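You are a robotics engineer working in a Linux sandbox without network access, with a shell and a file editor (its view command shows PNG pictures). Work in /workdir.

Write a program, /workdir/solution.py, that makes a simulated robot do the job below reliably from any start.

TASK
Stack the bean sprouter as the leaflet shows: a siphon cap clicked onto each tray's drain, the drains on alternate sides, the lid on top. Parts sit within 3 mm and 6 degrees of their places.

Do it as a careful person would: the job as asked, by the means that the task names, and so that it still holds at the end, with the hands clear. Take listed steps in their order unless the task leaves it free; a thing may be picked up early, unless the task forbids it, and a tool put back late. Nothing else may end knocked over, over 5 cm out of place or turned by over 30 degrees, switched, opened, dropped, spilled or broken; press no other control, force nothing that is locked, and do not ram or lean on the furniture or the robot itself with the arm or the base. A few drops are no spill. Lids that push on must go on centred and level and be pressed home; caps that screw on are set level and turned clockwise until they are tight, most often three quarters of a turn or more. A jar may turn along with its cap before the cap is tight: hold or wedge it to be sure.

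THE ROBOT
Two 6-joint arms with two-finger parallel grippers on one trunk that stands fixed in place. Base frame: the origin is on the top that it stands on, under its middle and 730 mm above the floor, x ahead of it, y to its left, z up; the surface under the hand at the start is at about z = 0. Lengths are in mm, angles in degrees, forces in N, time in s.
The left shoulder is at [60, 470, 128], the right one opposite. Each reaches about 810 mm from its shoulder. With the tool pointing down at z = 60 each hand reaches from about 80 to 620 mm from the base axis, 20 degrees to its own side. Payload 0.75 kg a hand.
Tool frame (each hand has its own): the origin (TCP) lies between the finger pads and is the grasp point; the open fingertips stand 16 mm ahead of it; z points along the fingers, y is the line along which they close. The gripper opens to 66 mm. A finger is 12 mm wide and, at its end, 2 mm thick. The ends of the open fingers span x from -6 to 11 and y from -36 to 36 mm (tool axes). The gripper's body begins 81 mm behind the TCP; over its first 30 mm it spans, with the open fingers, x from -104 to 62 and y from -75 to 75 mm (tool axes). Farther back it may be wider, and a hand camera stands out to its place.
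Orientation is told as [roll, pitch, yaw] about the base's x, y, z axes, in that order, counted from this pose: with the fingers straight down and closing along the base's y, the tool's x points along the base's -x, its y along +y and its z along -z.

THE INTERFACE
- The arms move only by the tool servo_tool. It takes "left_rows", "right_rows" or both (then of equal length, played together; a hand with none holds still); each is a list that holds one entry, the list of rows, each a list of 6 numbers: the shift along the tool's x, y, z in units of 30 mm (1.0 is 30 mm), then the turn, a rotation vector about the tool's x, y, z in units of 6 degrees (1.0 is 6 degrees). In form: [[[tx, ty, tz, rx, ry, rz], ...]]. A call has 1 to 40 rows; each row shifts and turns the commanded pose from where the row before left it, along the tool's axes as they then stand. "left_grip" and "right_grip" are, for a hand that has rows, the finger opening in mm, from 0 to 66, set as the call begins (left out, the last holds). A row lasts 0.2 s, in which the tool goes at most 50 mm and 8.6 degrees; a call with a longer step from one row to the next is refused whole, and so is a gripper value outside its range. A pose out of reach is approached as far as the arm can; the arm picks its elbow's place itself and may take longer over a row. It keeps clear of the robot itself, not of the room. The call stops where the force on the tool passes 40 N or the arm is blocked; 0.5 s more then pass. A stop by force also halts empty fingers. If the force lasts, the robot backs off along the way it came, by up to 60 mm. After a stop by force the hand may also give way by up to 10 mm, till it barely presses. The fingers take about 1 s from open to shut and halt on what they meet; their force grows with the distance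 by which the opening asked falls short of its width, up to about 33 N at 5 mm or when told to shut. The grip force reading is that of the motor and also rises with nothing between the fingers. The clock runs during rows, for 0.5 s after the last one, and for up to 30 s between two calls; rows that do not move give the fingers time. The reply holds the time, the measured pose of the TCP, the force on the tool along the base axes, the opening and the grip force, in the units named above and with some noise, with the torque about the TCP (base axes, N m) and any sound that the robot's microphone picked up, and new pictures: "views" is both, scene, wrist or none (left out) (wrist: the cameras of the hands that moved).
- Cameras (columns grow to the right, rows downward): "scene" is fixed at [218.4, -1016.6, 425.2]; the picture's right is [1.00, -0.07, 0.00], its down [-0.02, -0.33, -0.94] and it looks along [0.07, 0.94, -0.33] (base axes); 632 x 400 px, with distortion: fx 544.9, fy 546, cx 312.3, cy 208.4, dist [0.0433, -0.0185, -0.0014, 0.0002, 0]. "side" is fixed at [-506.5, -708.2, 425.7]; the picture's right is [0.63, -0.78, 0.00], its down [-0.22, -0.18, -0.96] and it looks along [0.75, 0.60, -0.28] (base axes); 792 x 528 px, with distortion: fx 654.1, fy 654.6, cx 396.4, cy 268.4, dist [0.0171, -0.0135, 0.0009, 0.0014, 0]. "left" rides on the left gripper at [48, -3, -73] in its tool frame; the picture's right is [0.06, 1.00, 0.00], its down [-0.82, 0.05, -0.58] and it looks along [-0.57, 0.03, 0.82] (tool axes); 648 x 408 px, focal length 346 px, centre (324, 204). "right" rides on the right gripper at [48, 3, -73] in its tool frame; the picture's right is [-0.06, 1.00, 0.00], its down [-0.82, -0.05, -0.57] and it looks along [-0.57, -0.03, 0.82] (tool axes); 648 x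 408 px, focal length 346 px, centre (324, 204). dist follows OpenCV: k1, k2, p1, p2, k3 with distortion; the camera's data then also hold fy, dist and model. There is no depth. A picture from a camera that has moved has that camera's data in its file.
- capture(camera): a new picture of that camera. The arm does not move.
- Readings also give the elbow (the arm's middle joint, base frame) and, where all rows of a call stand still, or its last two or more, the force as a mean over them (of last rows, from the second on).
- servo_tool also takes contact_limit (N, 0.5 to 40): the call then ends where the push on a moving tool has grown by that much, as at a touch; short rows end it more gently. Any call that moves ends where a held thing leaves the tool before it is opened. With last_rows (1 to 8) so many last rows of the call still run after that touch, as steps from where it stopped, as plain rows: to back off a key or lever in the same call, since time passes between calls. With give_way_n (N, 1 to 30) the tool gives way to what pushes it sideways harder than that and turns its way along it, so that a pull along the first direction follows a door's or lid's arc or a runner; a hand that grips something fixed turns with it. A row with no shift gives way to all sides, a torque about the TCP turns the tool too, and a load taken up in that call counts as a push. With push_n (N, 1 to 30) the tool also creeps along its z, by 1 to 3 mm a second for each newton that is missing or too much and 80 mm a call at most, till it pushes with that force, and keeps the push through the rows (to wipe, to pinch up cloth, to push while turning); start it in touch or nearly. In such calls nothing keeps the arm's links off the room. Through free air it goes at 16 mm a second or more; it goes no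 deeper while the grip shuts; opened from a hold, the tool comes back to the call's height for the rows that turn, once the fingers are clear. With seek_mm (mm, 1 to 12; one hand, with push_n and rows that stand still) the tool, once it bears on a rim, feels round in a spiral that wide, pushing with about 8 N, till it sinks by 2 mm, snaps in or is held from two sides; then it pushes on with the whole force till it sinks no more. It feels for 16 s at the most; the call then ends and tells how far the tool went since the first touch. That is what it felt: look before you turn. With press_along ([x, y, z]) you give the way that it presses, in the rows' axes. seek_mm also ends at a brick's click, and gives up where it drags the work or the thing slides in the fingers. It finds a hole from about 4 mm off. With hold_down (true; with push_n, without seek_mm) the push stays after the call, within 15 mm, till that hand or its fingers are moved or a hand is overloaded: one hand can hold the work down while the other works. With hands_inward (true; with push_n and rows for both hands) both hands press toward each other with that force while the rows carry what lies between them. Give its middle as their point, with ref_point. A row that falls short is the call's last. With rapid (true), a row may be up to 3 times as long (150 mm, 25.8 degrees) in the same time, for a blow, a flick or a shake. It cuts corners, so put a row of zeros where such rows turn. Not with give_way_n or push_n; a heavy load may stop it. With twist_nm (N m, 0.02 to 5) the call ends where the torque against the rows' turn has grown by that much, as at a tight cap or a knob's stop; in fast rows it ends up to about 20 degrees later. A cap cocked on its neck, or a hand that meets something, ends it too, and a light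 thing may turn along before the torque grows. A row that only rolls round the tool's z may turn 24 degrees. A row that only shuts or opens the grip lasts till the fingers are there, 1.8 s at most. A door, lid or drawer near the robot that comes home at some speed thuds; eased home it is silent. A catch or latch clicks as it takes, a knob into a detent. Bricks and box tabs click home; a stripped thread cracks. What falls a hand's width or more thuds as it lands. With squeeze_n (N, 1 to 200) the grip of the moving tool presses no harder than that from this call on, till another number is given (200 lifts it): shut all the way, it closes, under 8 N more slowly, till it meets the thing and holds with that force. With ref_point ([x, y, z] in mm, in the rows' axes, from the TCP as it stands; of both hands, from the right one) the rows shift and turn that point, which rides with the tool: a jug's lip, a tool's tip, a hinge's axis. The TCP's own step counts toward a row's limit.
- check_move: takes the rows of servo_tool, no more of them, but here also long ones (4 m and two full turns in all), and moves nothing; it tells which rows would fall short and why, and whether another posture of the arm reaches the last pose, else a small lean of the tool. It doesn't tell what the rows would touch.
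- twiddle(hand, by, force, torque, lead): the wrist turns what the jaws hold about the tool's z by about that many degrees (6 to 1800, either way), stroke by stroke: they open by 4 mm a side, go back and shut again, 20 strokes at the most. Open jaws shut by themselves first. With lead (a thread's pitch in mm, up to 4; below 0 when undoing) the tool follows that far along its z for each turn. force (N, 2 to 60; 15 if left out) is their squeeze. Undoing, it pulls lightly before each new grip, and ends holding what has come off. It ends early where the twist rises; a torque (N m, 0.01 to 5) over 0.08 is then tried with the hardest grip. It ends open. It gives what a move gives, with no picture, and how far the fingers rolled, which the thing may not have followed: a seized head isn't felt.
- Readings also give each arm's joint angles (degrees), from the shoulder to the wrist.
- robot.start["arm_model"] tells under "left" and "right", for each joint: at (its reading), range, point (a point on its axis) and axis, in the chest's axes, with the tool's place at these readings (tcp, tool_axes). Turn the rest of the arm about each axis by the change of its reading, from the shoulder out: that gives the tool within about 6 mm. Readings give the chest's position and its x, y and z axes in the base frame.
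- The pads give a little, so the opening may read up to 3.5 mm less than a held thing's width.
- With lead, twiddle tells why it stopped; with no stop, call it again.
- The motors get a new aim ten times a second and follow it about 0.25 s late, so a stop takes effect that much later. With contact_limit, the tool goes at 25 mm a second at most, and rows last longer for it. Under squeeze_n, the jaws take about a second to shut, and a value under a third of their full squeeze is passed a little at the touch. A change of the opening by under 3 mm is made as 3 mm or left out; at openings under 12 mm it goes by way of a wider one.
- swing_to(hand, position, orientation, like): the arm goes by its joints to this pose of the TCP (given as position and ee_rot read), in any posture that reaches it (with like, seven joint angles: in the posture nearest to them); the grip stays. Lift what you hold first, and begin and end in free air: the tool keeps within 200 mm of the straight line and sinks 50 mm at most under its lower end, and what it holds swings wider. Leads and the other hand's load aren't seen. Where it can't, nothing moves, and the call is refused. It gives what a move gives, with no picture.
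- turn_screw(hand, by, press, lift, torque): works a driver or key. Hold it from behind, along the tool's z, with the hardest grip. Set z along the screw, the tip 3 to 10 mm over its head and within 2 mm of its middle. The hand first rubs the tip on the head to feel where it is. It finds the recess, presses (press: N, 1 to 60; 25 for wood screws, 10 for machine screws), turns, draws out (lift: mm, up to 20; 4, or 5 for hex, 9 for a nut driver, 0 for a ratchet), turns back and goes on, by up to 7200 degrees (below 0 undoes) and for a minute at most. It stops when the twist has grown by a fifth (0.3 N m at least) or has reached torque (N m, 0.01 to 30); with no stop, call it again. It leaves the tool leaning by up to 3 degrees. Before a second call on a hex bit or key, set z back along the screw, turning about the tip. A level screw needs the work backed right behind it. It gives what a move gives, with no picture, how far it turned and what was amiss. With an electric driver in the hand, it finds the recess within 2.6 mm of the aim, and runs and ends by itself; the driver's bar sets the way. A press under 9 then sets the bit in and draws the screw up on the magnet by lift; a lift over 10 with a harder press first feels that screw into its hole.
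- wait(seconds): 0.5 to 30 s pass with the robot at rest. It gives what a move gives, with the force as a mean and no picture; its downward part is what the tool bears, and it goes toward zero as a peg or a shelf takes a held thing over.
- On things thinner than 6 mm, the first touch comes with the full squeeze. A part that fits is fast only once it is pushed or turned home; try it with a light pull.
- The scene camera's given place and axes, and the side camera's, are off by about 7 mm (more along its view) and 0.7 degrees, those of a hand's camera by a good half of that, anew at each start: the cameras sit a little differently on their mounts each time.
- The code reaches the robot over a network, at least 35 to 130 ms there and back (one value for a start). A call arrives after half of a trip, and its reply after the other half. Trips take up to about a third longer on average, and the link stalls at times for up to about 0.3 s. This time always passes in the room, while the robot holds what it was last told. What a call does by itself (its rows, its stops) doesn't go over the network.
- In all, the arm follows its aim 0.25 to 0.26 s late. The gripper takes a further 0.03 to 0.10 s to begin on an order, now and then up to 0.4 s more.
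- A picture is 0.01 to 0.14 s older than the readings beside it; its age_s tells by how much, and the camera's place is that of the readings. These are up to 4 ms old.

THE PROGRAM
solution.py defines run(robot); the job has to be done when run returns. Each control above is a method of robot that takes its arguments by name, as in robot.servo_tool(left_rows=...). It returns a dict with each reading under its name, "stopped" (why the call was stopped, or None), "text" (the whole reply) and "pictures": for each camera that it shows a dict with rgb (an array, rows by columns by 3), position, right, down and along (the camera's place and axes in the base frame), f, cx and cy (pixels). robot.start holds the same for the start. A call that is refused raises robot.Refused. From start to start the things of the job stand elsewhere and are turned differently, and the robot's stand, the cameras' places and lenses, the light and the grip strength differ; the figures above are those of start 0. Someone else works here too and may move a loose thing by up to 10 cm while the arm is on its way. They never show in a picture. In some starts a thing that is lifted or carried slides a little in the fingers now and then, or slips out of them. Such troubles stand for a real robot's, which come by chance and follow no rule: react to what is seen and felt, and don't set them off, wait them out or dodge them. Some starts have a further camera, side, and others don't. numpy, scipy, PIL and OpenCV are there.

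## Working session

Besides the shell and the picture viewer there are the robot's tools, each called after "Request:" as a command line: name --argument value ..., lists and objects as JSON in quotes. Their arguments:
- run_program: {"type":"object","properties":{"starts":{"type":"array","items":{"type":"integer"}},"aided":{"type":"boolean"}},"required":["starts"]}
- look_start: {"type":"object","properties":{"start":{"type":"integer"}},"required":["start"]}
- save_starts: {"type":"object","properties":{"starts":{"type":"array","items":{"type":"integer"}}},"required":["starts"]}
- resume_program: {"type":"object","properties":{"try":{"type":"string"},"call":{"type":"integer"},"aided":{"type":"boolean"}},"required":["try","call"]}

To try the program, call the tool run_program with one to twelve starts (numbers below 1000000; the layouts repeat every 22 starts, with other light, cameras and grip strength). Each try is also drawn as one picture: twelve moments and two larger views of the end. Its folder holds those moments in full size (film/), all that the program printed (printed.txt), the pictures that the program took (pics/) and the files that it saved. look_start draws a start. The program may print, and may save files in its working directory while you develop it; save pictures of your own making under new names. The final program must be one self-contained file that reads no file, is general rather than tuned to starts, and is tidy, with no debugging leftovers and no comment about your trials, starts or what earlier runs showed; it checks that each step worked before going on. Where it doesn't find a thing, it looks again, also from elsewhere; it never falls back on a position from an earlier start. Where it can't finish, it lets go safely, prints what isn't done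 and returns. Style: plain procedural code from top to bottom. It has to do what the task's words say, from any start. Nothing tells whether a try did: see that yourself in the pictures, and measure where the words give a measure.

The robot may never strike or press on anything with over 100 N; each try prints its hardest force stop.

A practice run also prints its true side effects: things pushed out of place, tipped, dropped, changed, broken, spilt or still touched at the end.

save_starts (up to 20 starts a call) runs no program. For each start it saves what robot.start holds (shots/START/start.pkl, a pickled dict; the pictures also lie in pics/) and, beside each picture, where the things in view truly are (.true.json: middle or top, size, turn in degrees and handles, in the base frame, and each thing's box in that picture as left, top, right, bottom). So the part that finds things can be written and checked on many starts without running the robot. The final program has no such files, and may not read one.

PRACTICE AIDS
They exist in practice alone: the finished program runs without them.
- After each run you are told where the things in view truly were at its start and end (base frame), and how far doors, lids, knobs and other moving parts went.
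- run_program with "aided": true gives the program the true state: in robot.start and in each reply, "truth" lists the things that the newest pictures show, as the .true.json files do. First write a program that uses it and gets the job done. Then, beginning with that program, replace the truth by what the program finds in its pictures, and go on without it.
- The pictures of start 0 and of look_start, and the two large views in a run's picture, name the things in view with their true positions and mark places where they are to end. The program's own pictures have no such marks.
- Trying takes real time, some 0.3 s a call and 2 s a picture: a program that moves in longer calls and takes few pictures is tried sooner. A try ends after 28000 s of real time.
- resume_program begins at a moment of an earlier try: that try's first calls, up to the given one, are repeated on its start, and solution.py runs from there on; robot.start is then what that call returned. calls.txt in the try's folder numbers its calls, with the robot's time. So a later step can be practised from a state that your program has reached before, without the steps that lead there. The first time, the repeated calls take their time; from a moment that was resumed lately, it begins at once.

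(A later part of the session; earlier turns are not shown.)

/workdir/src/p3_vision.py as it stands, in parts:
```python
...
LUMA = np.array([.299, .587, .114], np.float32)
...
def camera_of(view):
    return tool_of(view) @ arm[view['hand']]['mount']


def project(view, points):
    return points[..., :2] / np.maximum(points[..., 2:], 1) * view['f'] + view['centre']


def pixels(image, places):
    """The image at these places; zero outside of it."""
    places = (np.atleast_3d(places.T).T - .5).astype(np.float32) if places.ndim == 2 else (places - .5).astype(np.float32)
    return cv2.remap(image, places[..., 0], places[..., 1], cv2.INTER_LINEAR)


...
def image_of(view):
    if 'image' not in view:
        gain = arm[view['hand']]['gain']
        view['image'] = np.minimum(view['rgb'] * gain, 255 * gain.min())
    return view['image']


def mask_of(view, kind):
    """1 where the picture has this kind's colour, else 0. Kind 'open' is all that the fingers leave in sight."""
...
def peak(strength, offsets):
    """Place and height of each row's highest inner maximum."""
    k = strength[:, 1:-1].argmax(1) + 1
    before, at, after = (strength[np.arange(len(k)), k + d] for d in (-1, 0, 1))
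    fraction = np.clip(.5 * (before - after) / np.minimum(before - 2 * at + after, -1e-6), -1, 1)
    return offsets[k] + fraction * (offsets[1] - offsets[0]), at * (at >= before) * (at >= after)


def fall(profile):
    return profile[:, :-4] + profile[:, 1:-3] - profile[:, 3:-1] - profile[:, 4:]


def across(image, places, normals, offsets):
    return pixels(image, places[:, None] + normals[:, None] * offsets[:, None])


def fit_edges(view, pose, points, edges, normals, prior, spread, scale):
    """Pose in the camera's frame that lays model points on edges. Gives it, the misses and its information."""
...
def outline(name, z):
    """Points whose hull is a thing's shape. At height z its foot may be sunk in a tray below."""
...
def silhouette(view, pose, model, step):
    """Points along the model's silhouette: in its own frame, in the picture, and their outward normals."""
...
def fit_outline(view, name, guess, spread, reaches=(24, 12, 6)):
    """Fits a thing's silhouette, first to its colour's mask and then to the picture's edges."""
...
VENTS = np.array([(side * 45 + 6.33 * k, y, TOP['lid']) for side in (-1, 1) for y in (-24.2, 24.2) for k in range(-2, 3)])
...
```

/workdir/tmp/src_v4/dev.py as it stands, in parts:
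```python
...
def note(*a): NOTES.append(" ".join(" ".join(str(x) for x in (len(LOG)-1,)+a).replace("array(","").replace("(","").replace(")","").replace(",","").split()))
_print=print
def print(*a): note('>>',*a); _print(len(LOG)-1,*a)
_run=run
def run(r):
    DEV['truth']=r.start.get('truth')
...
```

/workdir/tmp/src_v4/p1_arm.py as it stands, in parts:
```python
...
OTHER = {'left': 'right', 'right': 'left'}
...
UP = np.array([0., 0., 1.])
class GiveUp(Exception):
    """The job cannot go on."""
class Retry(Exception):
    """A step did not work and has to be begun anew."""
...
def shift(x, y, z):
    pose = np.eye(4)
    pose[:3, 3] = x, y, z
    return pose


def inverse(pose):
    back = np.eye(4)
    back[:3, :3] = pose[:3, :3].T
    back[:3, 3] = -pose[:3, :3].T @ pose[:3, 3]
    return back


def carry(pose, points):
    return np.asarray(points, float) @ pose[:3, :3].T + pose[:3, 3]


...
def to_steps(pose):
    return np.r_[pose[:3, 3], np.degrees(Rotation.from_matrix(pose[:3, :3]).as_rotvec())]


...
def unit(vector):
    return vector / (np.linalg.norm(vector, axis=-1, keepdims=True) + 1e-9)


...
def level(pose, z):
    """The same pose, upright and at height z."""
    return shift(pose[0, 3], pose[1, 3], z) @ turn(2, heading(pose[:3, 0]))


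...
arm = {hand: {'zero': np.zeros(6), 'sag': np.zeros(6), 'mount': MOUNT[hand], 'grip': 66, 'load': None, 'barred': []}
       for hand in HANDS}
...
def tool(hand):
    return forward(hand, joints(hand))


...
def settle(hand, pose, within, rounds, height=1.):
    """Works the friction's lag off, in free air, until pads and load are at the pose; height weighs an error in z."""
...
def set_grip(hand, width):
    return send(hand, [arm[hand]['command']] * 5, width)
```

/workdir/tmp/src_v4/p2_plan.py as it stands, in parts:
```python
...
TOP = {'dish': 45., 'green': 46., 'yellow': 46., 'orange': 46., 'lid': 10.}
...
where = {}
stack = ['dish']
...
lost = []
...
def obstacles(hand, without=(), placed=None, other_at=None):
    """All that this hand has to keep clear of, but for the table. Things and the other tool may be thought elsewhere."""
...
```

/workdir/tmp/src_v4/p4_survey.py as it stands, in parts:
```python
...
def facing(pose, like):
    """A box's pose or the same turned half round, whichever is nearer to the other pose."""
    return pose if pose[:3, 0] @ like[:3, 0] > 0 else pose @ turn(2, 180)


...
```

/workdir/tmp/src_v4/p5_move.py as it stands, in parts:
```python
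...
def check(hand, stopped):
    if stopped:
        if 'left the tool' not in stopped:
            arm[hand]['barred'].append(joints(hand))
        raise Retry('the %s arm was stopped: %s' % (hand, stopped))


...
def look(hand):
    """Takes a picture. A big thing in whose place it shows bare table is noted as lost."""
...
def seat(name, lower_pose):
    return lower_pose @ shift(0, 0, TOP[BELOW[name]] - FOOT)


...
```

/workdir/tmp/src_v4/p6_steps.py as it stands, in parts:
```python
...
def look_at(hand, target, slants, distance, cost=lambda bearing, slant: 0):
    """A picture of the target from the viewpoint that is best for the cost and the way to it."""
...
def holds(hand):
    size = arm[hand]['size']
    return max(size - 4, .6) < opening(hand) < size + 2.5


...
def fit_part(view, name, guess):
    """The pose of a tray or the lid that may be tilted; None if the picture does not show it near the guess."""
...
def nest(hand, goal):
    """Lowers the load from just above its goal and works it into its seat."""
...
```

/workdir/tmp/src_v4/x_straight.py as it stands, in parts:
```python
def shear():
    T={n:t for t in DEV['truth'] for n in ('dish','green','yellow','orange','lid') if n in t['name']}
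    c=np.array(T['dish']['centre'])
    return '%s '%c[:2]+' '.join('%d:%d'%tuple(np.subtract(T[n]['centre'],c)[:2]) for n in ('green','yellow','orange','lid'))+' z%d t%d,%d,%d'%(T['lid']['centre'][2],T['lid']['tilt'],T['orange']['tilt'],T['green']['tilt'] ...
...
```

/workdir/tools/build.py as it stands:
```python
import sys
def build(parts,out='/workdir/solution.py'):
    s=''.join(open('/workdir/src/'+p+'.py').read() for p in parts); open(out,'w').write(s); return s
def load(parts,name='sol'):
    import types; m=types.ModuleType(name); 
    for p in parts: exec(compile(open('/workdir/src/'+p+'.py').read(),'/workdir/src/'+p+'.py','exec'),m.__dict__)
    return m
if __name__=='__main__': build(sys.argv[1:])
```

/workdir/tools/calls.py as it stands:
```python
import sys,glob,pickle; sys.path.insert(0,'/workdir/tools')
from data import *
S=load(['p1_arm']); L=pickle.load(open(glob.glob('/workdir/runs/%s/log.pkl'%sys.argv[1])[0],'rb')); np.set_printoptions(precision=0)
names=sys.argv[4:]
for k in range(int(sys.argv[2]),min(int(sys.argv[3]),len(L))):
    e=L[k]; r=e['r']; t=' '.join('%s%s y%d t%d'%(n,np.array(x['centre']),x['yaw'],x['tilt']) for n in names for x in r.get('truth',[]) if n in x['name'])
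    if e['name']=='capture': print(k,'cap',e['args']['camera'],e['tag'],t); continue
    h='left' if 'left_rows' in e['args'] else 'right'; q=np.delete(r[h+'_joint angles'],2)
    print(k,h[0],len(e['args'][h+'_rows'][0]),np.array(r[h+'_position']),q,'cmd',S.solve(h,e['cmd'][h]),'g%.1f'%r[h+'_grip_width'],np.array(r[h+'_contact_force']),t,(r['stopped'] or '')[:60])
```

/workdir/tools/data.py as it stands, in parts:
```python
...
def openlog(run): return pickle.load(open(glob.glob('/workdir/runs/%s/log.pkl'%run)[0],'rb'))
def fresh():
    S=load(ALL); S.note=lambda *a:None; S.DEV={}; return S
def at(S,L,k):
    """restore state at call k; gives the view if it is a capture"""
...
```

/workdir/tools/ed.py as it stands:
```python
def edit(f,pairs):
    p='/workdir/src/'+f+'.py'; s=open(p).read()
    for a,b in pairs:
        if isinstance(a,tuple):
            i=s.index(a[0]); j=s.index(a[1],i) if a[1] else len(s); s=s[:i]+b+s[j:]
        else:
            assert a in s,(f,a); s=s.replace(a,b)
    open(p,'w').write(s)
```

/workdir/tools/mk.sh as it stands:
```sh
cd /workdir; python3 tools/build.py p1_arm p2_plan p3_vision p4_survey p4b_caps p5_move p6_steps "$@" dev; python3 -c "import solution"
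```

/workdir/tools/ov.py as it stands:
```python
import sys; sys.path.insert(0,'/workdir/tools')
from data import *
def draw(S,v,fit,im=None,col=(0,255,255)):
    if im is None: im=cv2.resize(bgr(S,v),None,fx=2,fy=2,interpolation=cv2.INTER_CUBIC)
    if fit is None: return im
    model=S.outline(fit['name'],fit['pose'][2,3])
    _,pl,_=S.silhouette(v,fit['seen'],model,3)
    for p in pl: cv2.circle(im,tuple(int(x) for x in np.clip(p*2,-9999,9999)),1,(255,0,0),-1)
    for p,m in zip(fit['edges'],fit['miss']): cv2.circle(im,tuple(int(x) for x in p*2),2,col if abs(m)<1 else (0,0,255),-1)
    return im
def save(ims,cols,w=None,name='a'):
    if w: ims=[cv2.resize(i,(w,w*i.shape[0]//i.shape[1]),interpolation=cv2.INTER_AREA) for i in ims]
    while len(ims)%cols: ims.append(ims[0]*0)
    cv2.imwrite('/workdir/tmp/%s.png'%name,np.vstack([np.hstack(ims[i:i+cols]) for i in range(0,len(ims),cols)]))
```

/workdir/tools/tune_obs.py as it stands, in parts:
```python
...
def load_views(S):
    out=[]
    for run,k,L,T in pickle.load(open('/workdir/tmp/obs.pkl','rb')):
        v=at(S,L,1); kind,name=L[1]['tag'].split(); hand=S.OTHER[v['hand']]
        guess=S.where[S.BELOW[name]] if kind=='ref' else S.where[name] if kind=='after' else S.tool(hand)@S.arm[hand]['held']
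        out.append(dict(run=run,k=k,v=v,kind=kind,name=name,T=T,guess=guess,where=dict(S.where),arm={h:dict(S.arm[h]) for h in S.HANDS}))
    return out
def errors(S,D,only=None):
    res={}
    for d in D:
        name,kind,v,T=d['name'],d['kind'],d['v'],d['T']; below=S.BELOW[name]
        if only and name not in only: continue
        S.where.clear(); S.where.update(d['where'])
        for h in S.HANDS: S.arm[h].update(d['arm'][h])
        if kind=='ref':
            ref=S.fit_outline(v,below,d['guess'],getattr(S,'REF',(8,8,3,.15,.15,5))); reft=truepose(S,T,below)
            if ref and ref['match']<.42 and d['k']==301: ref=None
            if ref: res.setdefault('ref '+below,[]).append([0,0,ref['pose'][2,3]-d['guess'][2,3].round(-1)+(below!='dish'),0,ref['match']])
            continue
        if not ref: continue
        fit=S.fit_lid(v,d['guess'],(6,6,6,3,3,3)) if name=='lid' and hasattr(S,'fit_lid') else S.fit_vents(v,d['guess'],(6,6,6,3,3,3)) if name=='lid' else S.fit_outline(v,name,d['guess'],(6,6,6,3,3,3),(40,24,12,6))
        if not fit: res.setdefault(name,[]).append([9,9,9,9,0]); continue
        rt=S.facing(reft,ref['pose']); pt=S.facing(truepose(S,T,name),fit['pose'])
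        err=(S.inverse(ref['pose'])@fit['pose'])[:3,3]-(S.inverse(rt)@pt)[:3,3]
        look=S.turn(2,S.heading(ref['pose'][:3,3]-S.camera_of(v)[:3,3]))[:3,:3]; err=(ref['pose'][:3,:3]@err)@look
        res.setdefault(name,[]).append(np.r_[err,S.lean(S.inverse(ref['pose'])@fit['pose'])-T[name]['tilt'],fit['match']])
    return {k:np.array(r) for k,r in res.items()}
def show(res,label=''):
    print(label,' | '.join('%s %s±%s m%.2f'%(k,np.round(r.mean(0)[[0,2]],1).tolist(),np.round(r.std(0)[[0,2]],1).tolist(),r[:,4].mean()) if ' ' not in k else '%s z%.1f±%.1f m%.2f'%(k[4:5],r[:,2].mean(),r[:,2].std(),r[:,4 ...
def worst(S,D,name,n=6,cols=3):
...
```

```bash
cd /workdir; export OMP_NUM_THREADS=1; python3 - <<'E'
import sys; sys.path.insert(0,'tools')
from ed import edit
edit('p3_vision',[(("        inner = project(view, carry(pose, np.clip","        edges = places + normals * offset[:, None]\n        inside"),"        offset, strength = edge_offsets(view, name, places, normals, points[:, 2], reach)\n"),
(("def edge_offsets","def fit_outline"),'''def edge_offsets(view, name, places, normals, heights, reach):
    """Where the edge lies along each normal. Colour finds it; brightness, which is sharper, places it.

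    A tray's rim ends where its gleam ends, and its wall where the dark seam below it begins.
    """
    offsets = np.arange(-reach - 4, reach + 4.1, .5)
    profile = across(image_of(view), places, normals, offsets)
    darkening, offsets = fall(330 * (profile / 255) ** 2.2 @ LUMA), offsets[2:-2]
    offset, strength = peak(np.abs(darkening[:, 4:-4]), offsets[4:-4])
    if name in ('dish', 'lid'):
        return offset, strength
    tint = profile[:, 2:-2] - (profile[:, 2:-2] @ LUMA)[..., None]
    tint = (tint * unit(tint[:, :3].mean(1) - tint[:, -3:].mean(1))[:, None]).sum(2)
    rough, contrast = peak(2 * fall(tint)[:, 2:-2], offsets[4:-4])
    rim, seam = heights > 42, (heights < 7) & (name in ('yellow', 'orange'))
    sharp = (strength > 30) & (np.abs(offset - rough) < 1.2) & ~rim
    expected = rough + np.where(rim, .9, -.7)
    dark, fading = peak(np.maximum(darkening, 0) * (np.abs(offsets - expected[:, None]) < 2.7), offsets)
    fading = fading * (rim | seam) * (np.abs(dark - expected) < 2.1)
    offset = np.where(sharp, offset, rough + .3)
    return (offset + (dark - offset) * fading ** 2 / (fading ** 2 + 18 ** 2),
            np.max([contrast, sharp * strength, fading], 0))


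'''),
(("def fit_vents",None),'''def fit_lid(view, guess, spread):
    """Fits the lid by its dark vents, which show against any background, and by as much of its outline as shows."""
    grey, pose = view['rgb'].mean(2).astype(np.float32), inverse(camera_of(view)) @ guess
    prior, dark = pose, cv2.morphologyEx(grey, cv2.MORPH_BLACKHAT, np.ones((9, 9)))

    def darkness(image, half_x, half_y):
        steps = np.stack(np.meshgrid(np.arange(-half_x, half_x + .1, .5), np.arange(-half_y, half_y + .1, .5), [0.]), -1)
        steps = steps.reshape(-1, 3)
        return steps, pixels(image, project(view, carry(pose, VENTS[:, None] + steps)))

    steps, seen = darkness(cv2.GaussianBlur(dark, (0, 0), 4), 24, 24)
    pose = pose @ shift(*steps[np.sqrt(seen).sum(0).argmax()])
    steps, seen = darkness(cv2.GaussianBlur(dark, (0, 0), 1), 8, 0)
    pose = pose @ shift(*steps[seen.sum(0).argmax()])
    for reach in (0, 0, 0, 3, 2, 2):
        steps, seen = darkness(grey, 3.5, 13.5)
        rim = np.percentile(seen[:, (np.abs(steps) > [2.7, 12.7, 1]).any(1)], [5, 50], axis=1)
        weight = np.maximum(.92 - seen / (rim[1][:, None] + 1), 0)
        good = (rim[0] > .7 * rim[1]) & (weight.mean(1) > .02)
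        if good.sum() < 8:
            return None
        middles = VENTS[good] + weight[good] @ steps / weight[good].sum(1)[:, None]
        marks = [np.repeat(VENTS[good], 2, 0), np.repeat(project(view, carry(pose, middles)), 2, 0),
                 np.tile(np.eye(2), (good.sum(), 1))]
        if reach:
            points, places, normals = silhouette(view, pose, outline('lid', guess[2, 3]), DEV.get('step', 8))
            offset, strength = edge_offsets(view, 'lid', places, normals, points[:, 2], reach)
            clear = (strength > 30) & (pixels(mask_of(view, 'open'), places)[0] > .9) & (points[:, 2] > DEV.get('low', -1))
            marks = [np.vstack([old, new[clear]]) for old, new in zip(marks, (points, places + normals * (offset[:, None] + DEV.get('off', 0)), normals))]
        pose, miss, _ = fit_edges(view, pose, *marks, prior, np.array(spread, float), .5)
    return {'pose': camera_of(view) @ pose, 'match': np.sum(np.abs(miss[:2 * good.sum()]) < .6) / VENTS[:, :2].size,
            'whole': 1, 'edges': marks[1], 'miss': miss, 'seen': pose, 'name': 'lid'}
''')])
edit('p6_steps',[("fit_vents","fit_lid")])
E
sed -i 's/fit_vents/fit_lid/g' tools/ev_obs.py
python3 - <<'E'
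import sys; sys.path.insert(0,'/workdir/tools')
from tune_obs import *
S=fresh(); D=load_views(S); show(errors(S,D))
for ch in ({'step':4},{'step':16},{'low':8},{'off':-.4},{'off':.4}):
    S.DEV=ch; show(errors(S,D,['lid']),ch)
S.DEV={}; worst(S,D,'lid')
E
```

```text
 d z0.5±1.1 m0.91 | green [0.1,1.2]±[0.8,0.4] m0.91 | g z0.3±1.2 m0.96 | yellow [0.3,0.3]±[0.6,0.5] m0.90 | y z-0.5±0.9 m0.86 | orange [0.4,0.3]±[1.2,0.8] m0.77 | o z-0.1±0.4 m0.84 | lid [0.3,-0.7]±[1.5,1.4] m0.68
{'step': 4} o z-0.1±0.4 m0.84 | lid [0.4,-0.7]±[1.6,1.4] m0.64
{'step': 16} o z-0.1±0.4 m0.84 | lid [0.5,-0.8]±[1.4,1.3] m0.70
{'low': 8} o z-0.1±0.4 m0.84 | lid [0.5,-0.9]±[1.5,1.3] m0.70
{'off': -0.4} o z-0.1±0.4 m0.84 | lid [1.1,-1.6]±[1.6,1.5] m0.66
{'off': 0.4} o z-0.1±0.4 m0.84 | lid [-0.4,0.1]±[1.4,1.2] m0.65

023_start10 402 2.1,-0.4,-0.3; 406 1.8,-0.8,-0.4; 414 1.2,-0.9,-0.9; 416 0.3,-0.2,-0.7; 419 1.4,-0.2,-1.2; 420 1.6,-0.2,-1.3; 423 1.0,-0.3,-0.4;
023_start2 408 0.7,-0.1,-1.2; 412 0.3,-0.3,-0.7; 415 0.1,-0.3,-0.9; 418 0.1,-0.5,-1.2; 419 0.2,-0.5,-1.3; 421 0.8,-0.0,-0.6; 426 0.5,0.3,-1.1;
023_start3 400 -0.0,0.1,0.3; 404 -1.3,0.1,-0.3; 411 -0.2,-0.3,0.6; 414 -0.6,-0.1,0.3; 415 -0.6,-0.1,0.4; 418 -1.6,-0.4,0.4; 421 -0.8,-0.2,0.0;
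023_start4 433 1.1,0.2,-1.7; 437 2.2,-0.0,-2.0; 447 2.0,0.0,-2.7; 450 2.4,-0.4,-2.5; 451 2.5,-0.4,-2.5; 454 0.6,0.1,-1.7; 459 0.8,-0.1,-2.1;
023_start5 365 -3.9,1.7,3.3; 369 -4.7,0.7,3.8; 375 -3.5,1.0,3.5; 377 0.9,-0.1,-0.5; 380 -0.5,-0.1,0.1; 381 -0.8,-0.1,0.3; 384 0.6,-0.3,-0.3; 389 0.1,0.1,-0.6;
023_start7 422 2.4,-0.2,-1.8; 426 1.4,0.2,-1.4; 431 1.7,0.2,-2.1; 434 1.5,0.0,-2.0; 435 1.6,0.0,-2.1; 438 0.6,0.6,-1.5; 443 0.7,0.7,-1.5;
023_start8 396 0.0,1.3,-0.2; 400 0.3,1.0,-0.9; 404 -0.3,0.4,-1.2; 406 -0.6,0.3,-0.9; 409 0.1,0.5,-1.4; 410 0.0,0.5,-1.4; 413 0.2,0.7,-1.3;
```

View /workdir/tmp/a.png

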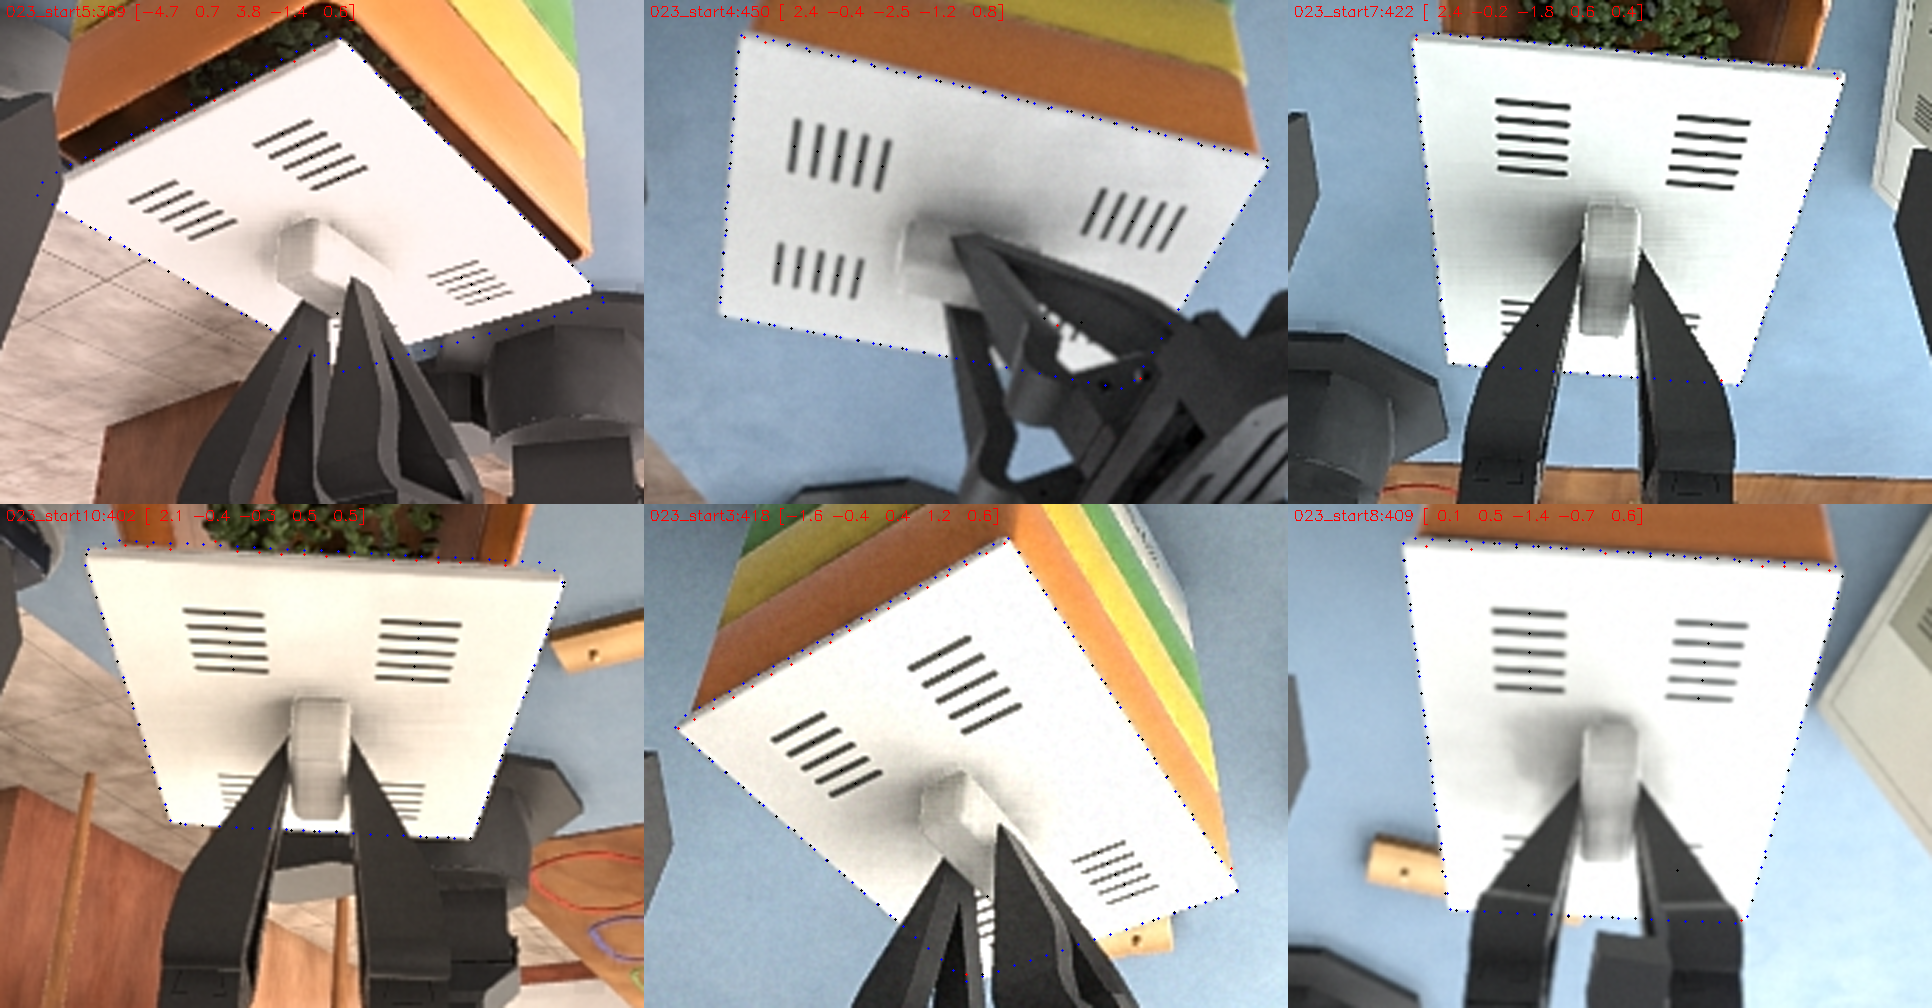

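```bash
cd /workdir; export OMP_NUM_THREADS=1; python3 - <<'E'
import sys; sys.path.insert(0,'tools')
from ed import edit
edit('p3_vision',[(("    def darkness(image, half_x, half_y):",None),'''    def scan(image, middles, half_x, half_y):
        steps = np.stack(np.meshgrid(np.arange(-half_x, half_x + .1, .5), np.arange(-half_y, half_y + .1, .5), [0.]), -1)
        steps = steps.reshape(-1, 3)
        return steps, pixels(image, project(view, carry(pose, middles[:, None] + steps)))

    steps, seen = scan(cv2.GaussianBlur(dark, (0, 0), 4), VENTS, 24, 24)
    pose = pose @ shift(*steps[np.sqrt(seen).sum(0).argmax()])
    for reach, scale in ((8, 4), (8, 2), (2, .7), (2, .5), (2, .5)):
        steps, seen = scan(cv2.GaussianBlur(dark, (0, 0), 1), VENTS, reach, reach / 2)
        middles = VENTS + np.repeat(steps[seen.reshape(4, 5, -1).sum(1).argmax(1)], 5, 0)
        steps, seen = scan(grey, middles, 3.5, 13.5)
        least, usual = np.percentile(seen[:, (np.abs(steps) > [2.7, 12.7, 1]).any(1)], [5, 50], axis=1)
        weight = np.maximum(.92 - seen / (usual[:, None] + 1), 0)
        good = (least > .7 * usual) & (usual > .5 * usual.max()) & (weight.mean(1) > .02)
        if good.sum() < 8:
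            return None
        middles = middles[good] + weight[good] @ steps / weight[good].sum(1)[:, None]
        vents = (np.repeat(VENTS[good], 2, 0), np.repeat(project(view, carry(pose, middles)), 2, 0),
                 np.tile(np.eye(2), (good.sum(), 1)))
        points, places, normals = silhouette(view, pose, outline('lid', guess[2, 3]), 10)
        offset, strength = edge_offsets(view, 'lid', places, normals, points[:, 2], 3)
        clear = (strength > 30) & (points[:, 2] > 8) & (pixels(mask_of(view, 'open'), places)[0] > .9) & (scale < 1)
        rim = points[clear], (places + normals * offset[:, None])[clear], normals[clear]
        pose, miss, _ = fit_edges(view, pose, *map(np.vstack, zip(vents, rim)), prior, np.array(spread, float), scale)
    return {'pose': camera_of(view) @ pose, 'match': np.sum(np.abs(miss[:2 * good.sum()]) < .6) / VENTS[:, :2].size,
            'whole': 1, 'edges': np.vstack([vents[1], rim[1]]), 'miss': miss, 'seen': pose, 'name': 'lid'}
''')])
E
python3 - <<'E'
import sys; sys.path.insert(0,'/workdir/tools')
from tune_obs import *
S=fresh(); D=load_views(S); r=errors(S,D,['lid']); show(r); print(r['lid'][:,4].min())
worst(S,D,'lid')
E
python3 tools/ev_look.py q
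```

```text
 o z-0.1±0.4 m0.84 | lid [0.8,-1.1]±[0.7,0.6] m0.68
0.375

023_start10 402 2.0,-0.4,-0.3; 406 1.7,-0.7,-0.4; 414 1.2,-0.9,-1.0; 416 0.7,-0.1,-0.6; 419 1.6,-0.2,-1.3; 420 1.6,-0.2,-1.3; 423 1.3,-0.2,-0.6;
023_start2 408 0.7,-0.1,-1.2; 412 0.2,-0.3,-0.7; 415 -0.1,-0.3,-0.9; 418 0.1,-0.5,-1.3; 419 0.1,-0.5,-1.3; 421 0.7,-0.1,-0.7; 426 0.4,0.3,-1.1;
023_start3 400 1.1,-0.1,-0.5; 404 0.6,-0.0,-1.8; 411 0.8,-0.4,-0.2; 414 0.9,-0.3,-0.9; 415 1.0,-0.3,-1.0; 418 0.3,-0.5,-1.2; 421 0.4,-0.5,-1.0;
023_start4 433 1.0,0.2,-1.6; 437 1.7,0.1,-1.9; 447 1.3,0.1,-2.3; 450 2.1,-0.4,-2.4; 451 2.2,-0.4,-2.5; 454 0.3,0.1,-1.6; 459 0.6,-0.1,-2.0;
023_start5 365 1.2,0.1,-1.3; 369 0.4,-0.8,-0.8; 375 1.6,-0.6,-1.0; 377 1.7,-0.3,-0.9; 380 0.7,-0.2,-0.5; 381 0.6,-0.2,-0.5; 384 1.2,-0.3,-0.6; 389 0.9,-0.0,-1.1;
023_start7 422 1.3,-0.3,-1.3; 426 1.4,0.2,-1.6; 431 1.1,0.2,-1.9; 434 1.0,-0.1,-1.7; 435 1.3,-0.0,-2.0; 438 0.5,0.5,-1.5; 443 0.7,0.7,-1.5;
023_start8 396 -0.5,1.3,-0.0; 400 -0.0,1.1,-0.8; 404 -0.8,0.5,-1.0; 406 -0.6,0.3,-0.9; 409 -0.1,0.5,-1.1; 410 -0.2,0.5,-1.0; 413 2.0,1.0,0.4;
('above', 'green') 11 mean [0.36, 0.25, 0.92] sd [0.51, 0.14, 0.09] min match 0.72
('above', 'lid') 5 mean [0.3, 0.43, 1.0] sd [0.73, 0.06, 0.0] min match 0.99
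('above', 'orange') 6 mean [-0.16, 0.42, 0.94] sd [0.63, 0.15, 0.13] min match 0.66
('above', 'yellow') 8 mean [0.9, 0.3, 0.91] sd [0.69, 0.14, 0.09] min match 0.76
('look', 'green') 14 mean [0.18, 0.74, 0.88] sd [0.89, 0.57, 0.11] min match 0.68
('look', 'lid') 5 mean [0.43, 0.49, 0.97] sd [0.45, 0.14, 0.05] min match 0.87
('look', 'orange') 7 mean [0.26, 1.16, 0.98] sd [0.43, 0.08, 0.02] min match 0.95
('look', 'yellow') 8 mean [1.28, 0.5, 0.96] sd [0.8, 0.18, 0.05] min match 0.87
```

```bash
cd /workdir; export OMP_NUM_THREADS=1; python3 - <<'E'
import sys; sys.path.insert(0,'tools')
from ed import edit
edit('p3_vision',[("(side * 45 + 6.33 * k, y, TOP['lid']) for side in (-1, 1) for y in (-24.2, 24.2)","(side * 44.8 + 6.3 * k, y, TOP['lid']) for side in (-1, 1) for y in (-24.1, 24.1)")])
E
sed -n 1,22p runs/023_start4/notes.txt; python3 tools/calls.py 023_start4 47 61 green; cat > tmp/t1.py <<'E'
import sys; sys.path.insert(0,'/workdir/tools')
from ov import *
S=fresh(); L=openlog('023_start4'); ims=[]
for k in (48,51):
    v=at(S,L,k)
    f=S.fit_outline(v,'green',S.where['green'],*(((15,15,2,.5,.5,8),(45,24,12,6)) if k==48 else ((8,8,2,1,1,4),(20,10,6))))
    print(k,f['match'],S.to_steps(f['pose']),S.to_steps(S.where['green']))
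    ims.append(draw(S,v,f))
save(ims,2,950)
E
python3 tmp/t1.py
```

```text
0 == find the parts
46 == stack the green tray
48 look green [-1.6 -2.2 -2.4 -0.1 0. -0.1] 0.63 0.5 2.2
48 plan left 19 [ 0. 53.5 32. ] 10
51 above [ 1.5 2.3 0.2 0.6 -0.1 -0.2] 0.95 0.25
59 grip green 17.4 [ 0.5 -3.3 -2.2]
59 >> Trying again: green is not where it was.
71 found green [195.9 205.1 0.7] 7.4677442559078315 0.51117515089568 1.815438821338034
73 look green [-2.1 -1.5 -2. -0. -0.1 0. ] 0.62 0.51 2.2
73 plan left 18 [ 0. 53.5 32. ] 10
76 above [ 1.7 2. 0.2 0.4 -0.1 -0.2] 0.95 0.26
84 grip green 16.6 [ 0.9 -0.2 -1.9]
84 >> Trying again: green is not where it was.
96 found green [193. 207.1 0.4] 8.885583786669125 0.511682746022265 1.6042613747928203
98 look green [-0.3 -0.9 -0.4 -0.1 0.1 -0.1] 0.86 0.69 2.1
98 plan left 17 [ 0. 53.5 32. ] 20
101 above [-1.6 1.2 0.1 0.5 -0.1 -0.1] 0.92 0.27
109 grip green 2.3 [0.4 0.8 0.6]
111 ref [-0.6 0.3 0.8 -0.2 0.1 -0.1] 0.81 0.81
113 part [ 0.5 7.6 28.2 1.2 -0.4 0.7] 0.87 'gap 29.9'
117 part [-1.4 -0.2 11.3 -0. -0.3 -0.6] 0.88 'gap 11.7'
121 part [ 1.2 -0.8 12. -0.5 -0.5 0. ] 0.87 'gap 13.1'
47 l 29 [254. 258. 202.] [ 40. -13. 110.  11.  84. -94.] cmd [-40. -13. 110. -11.  84.  94.] g66.0 [-5.  6. -1.] green[194. 204.  23.] y7 t0 
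48 cap left  green[194. 204.  23.] y7 t0
49 r 21 [ 170. -103.  211.] [ 77.  -7. 104.  -7.  65.  17.] cmd [ 76.  -7. 103.  -6.  65.  16.] g66.0 [ -2. -11.  -4.] green[194. 204.  23.] y7 t0 
50 l 33 [190. 256.  84.] [ 51. -10. 130.  11.  65.  55.] cmd [-51.  -9. 131. -11.  65. -55.] g66.0 [ 2. -1.  6.] green[194. 204.  23.] y7 t0 
51 cap left  green[194. 204.  23.] y7 t0
52 l 2 [187. 261.  63.] [ 51.  -7. 132.  11.  62.  55.] cmd [-50.  -6. 133. -11.  62. -55.] g66.0 [ 1. -1.  6.] green[194. 204.  23.] y7 t0 
53 l 2 [190. 258.  62.] [ 50.  -7. 133.  12.  61.  54.] cmd [-50.  -8. 133. -12.  61. -54.] g66.0 [ 7. -8. -1.] green[194. 204.  23.] y7 t0 
54 l 2 [191. 257.  62.] [ 50.  -7. 133.  12.  60.  54.] cmd [-51.  -8. 133. -12.  60. -54.] g66.0 [ 8. -8. -1.] green[194. 204.  23.] y7 t0 
55 l 5 [192. 256.  43.] [ 50.  -4. 134.  12.  56.  53.] cmd [-51.  -4. 135. -12.  55. -54.] g33.5 [ 2.  0. 15.] green[194. 204.  23.] y7 t0 
56 l 2 [192. 256.  42.] [ 50.  -4. 134.  12.  56.  53.] cmd [-51.  -4. 135. -12.  55. -54.] g33.3 [ 4. -2. 22.] green[194. 204.  23.] y7 t0 
57 l 2 [192. 256.  42.] [ 50.  -4. 135.  12.  55.  53.] cmd [-51.  -3. 136. -12.  55. -54.] g33.0 [ 6.  0. 27.] green[194. 204.  23.] y7 t0 
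58 l 2 [192. 255.  42.] [ 50.  -4. 135.  12.  55.  53.] cmd [-51.  -3. 136. -12.  54. -54.] g33.3 [ 3. -1. 32.] green[194. 203.  23.] y7 t0 
59 l 5 [192. 253.  42.] [ 50.  -4. 135.  13.  54.  53.] cmd [-51.  -3. 136. -12.  54. -54.] g17.4 [ 0.  1. 27.] green[195. 206.  23.] y7 t0 
60 l 5 [192. 255.  42.] [ 50.  -4. 135.  12.  55.  53.] cmd [-51.  -3. 136. -12.  54. -54.] g30.9 [ 2.  2. 28.] green[196. 201.  23.] y7 t0 
48 0.6417112299465241 [193.85 203.94  -2.63  -0.06   0.09   6.82] [195.26 206.44   0.     0.     0.     6.98]
51 0.9473684210526315 [195.21 206.51  -2.22   0.44  -0.05   6.73] [193.98 204.07  -2.42  -0.12   0.02   6.89]
```

View /workdir/tmp/a.png

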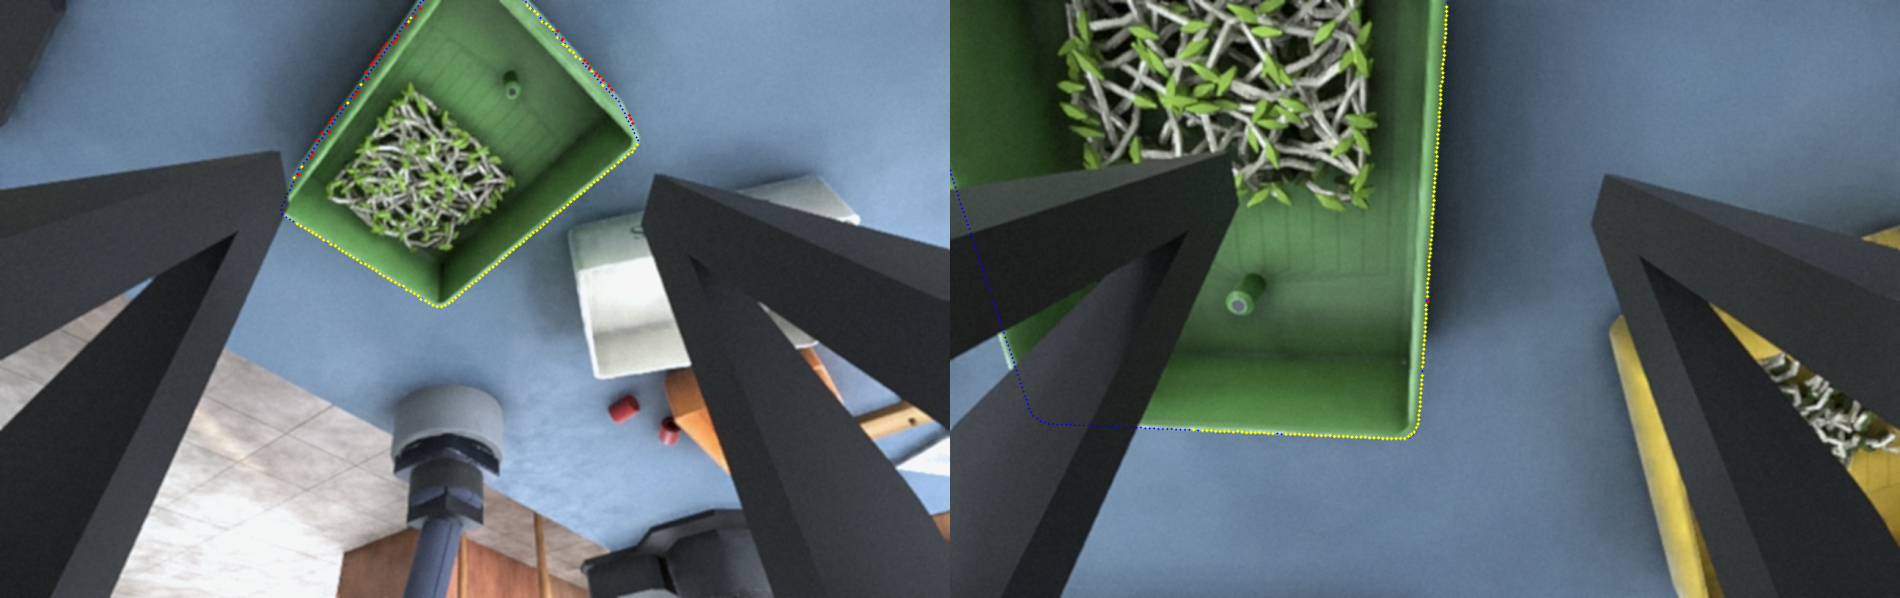

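```bash
cd /workdir; export OMP_NUM_THREADS=1; python3 - <<'E'
import sys; sys.path.insert(0,'tools')
from ed import edit
edit('p5_move',[("walls = [((0, -53.5, 32), 0), ((0, 53.5, 32), 0), ((-73.5, 0, 32), 90), ((73.5, 0, 32), 90)]","walls = [((0, -53.5, 35), 0), ((0, 53.5, 35), 0), ((-73.5, 0, 35), 90), ((73.5, 0, 35), 90)]")])
edit('p6_steps',[
("view = look_at(hand, where[name][:3, 3] + 20 * UP, (15, 30), 280)","view = look_at(hand, where[name][:3, 3] + 20 * UP, (15, 30), 310)"),
("fit = fit_outline(view, name, where[name], (15, 15, 2, .5, .5, 8), (45, 24, 12, 6))","fit = fit_outline(view, name, where[name], (15, 15, .3 if where[name][2, 3] < 3 else 2, .5, .5, 8), (45, 24, 12, 6))"),
("obstacles(eye, other_at=holder), 27)","obstacles(eye, other_at=holder), 19 if name == 'lid' else 27)"),
("return fit['pose'] if fit and fit['match'] > .35 else None","return fit['pose'] if fit and fit['match'] > .3 else None"),
(("def watch(hand, view=None):","def nest("),'''def watch(hand):
    """The pose of this hand's load as the other hand's camera sees it."""
    state = arm[hand]
    pose = fit_part(look(OTHER[hand]), state['load'], tool(hand) @ state['held'])
    if pose is None or not holds(hand):
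        raise Retry('the %s is not seen in the hand' % state['load'])
    state['held'] = inverse(tool(hand)) @ pose
    return pose


'''),
(("def straighten(hand):","def stack_up"),'''def stack_middle(view):
    """The lid's pose straight above the lowest parts of the stack."""
    fits = [fit_outline(view, name, where[name], (5, 5, .05, .02, .02, 1), (12, 6)) for name in ('green', 'dish')]
    note('  base', [f and (f['pose'][:2, 3], round(f['match'], 2)) for f in fits], shear())
    places = [fit['pose'][:3, 3] for fit in fits if fit] or [where['green'][:3, 3]]
    return level(shift(*np.mean(places, 0) - where['orange'][:3, 3]) @ where['orange'], seat('lid', where['orange'])[2, 3])


def straighten(hand):
    """Each seat has some play. Swaying the lid, just clear of its seat, about the stack's middle lines the trays up."""
    state, eye = arm[hand], OTHER[hand]
    middle = stack_middle(look(eye))
    for _ in range(3):
        set_grip(hand, 0)
        middle = facing(middle, watch(hand))
        for sway in (2.5, -2, 0):
            check(hand, settle(hand, middle @ shift(sway, sway, 2) @ inverse(state['held']), .7, 6, .4))
        set_grip(hand, 26)
        view = look(eye)
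        middle, lid = facing(stack_middle(view), middle), fit_part(view, 'lid', middle)
        note('  off', lid is not None and (lid - middle)[:3, 3])
        if lid is None or np.linalg.norm((lid - middle)[:2, 3]) < 1.7:
            break
    return middle


def covered(name):
    """Whether something lies on this part of the stack."""
    return name in stack and any(where[other][2, 3] > where[name][2, 3] + 20 for other in TOP
                                 if np.linalg.norm((where[other] - where[name])[:2, 3]) < 70)


'''),
("    if not fit or fit['match'] < .4:\n        miss(below)","    if not fit or fit['match'] < (.2 if covered(below) else .4):\n        miss(below)"),
("        straighten(hand)\n","        goal = straighten(hand)\n"),
("""                if lost[0] in where:
""","""                lost.sort(key=lambda other: other in stack)
                if lost[0] in where and not covered(lost[0]):
"""),
("""    if name in TOP:
        raise GiveUp('the %s is nowhere to be seen' % name)""","""    if name in TOP and name not in stack:
        raise GiveUp('the %s is nowhere to be seen' % name)"""),
])
edit('dev',[("def start_number()","""def shear():
    T={n:t for t in DEV['truth'] or [] for n in ('dish','green','yellow','orange','lid') if n in t['name']}
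    if len(T)<5: return ''
    c=np.array(T['dish']['centre'])
    return 'T%s '%c[:2]+' '.join('%d:%d'%tuple(np.subtract(T[n]['centre'],c)[:2]) for n in ('green','yellow','orange','lid'))+' z%d'%T['lid']['centre'][2]
def start_number()""")])
E
sh tools/mk.sh
```

```text
(no output)
```

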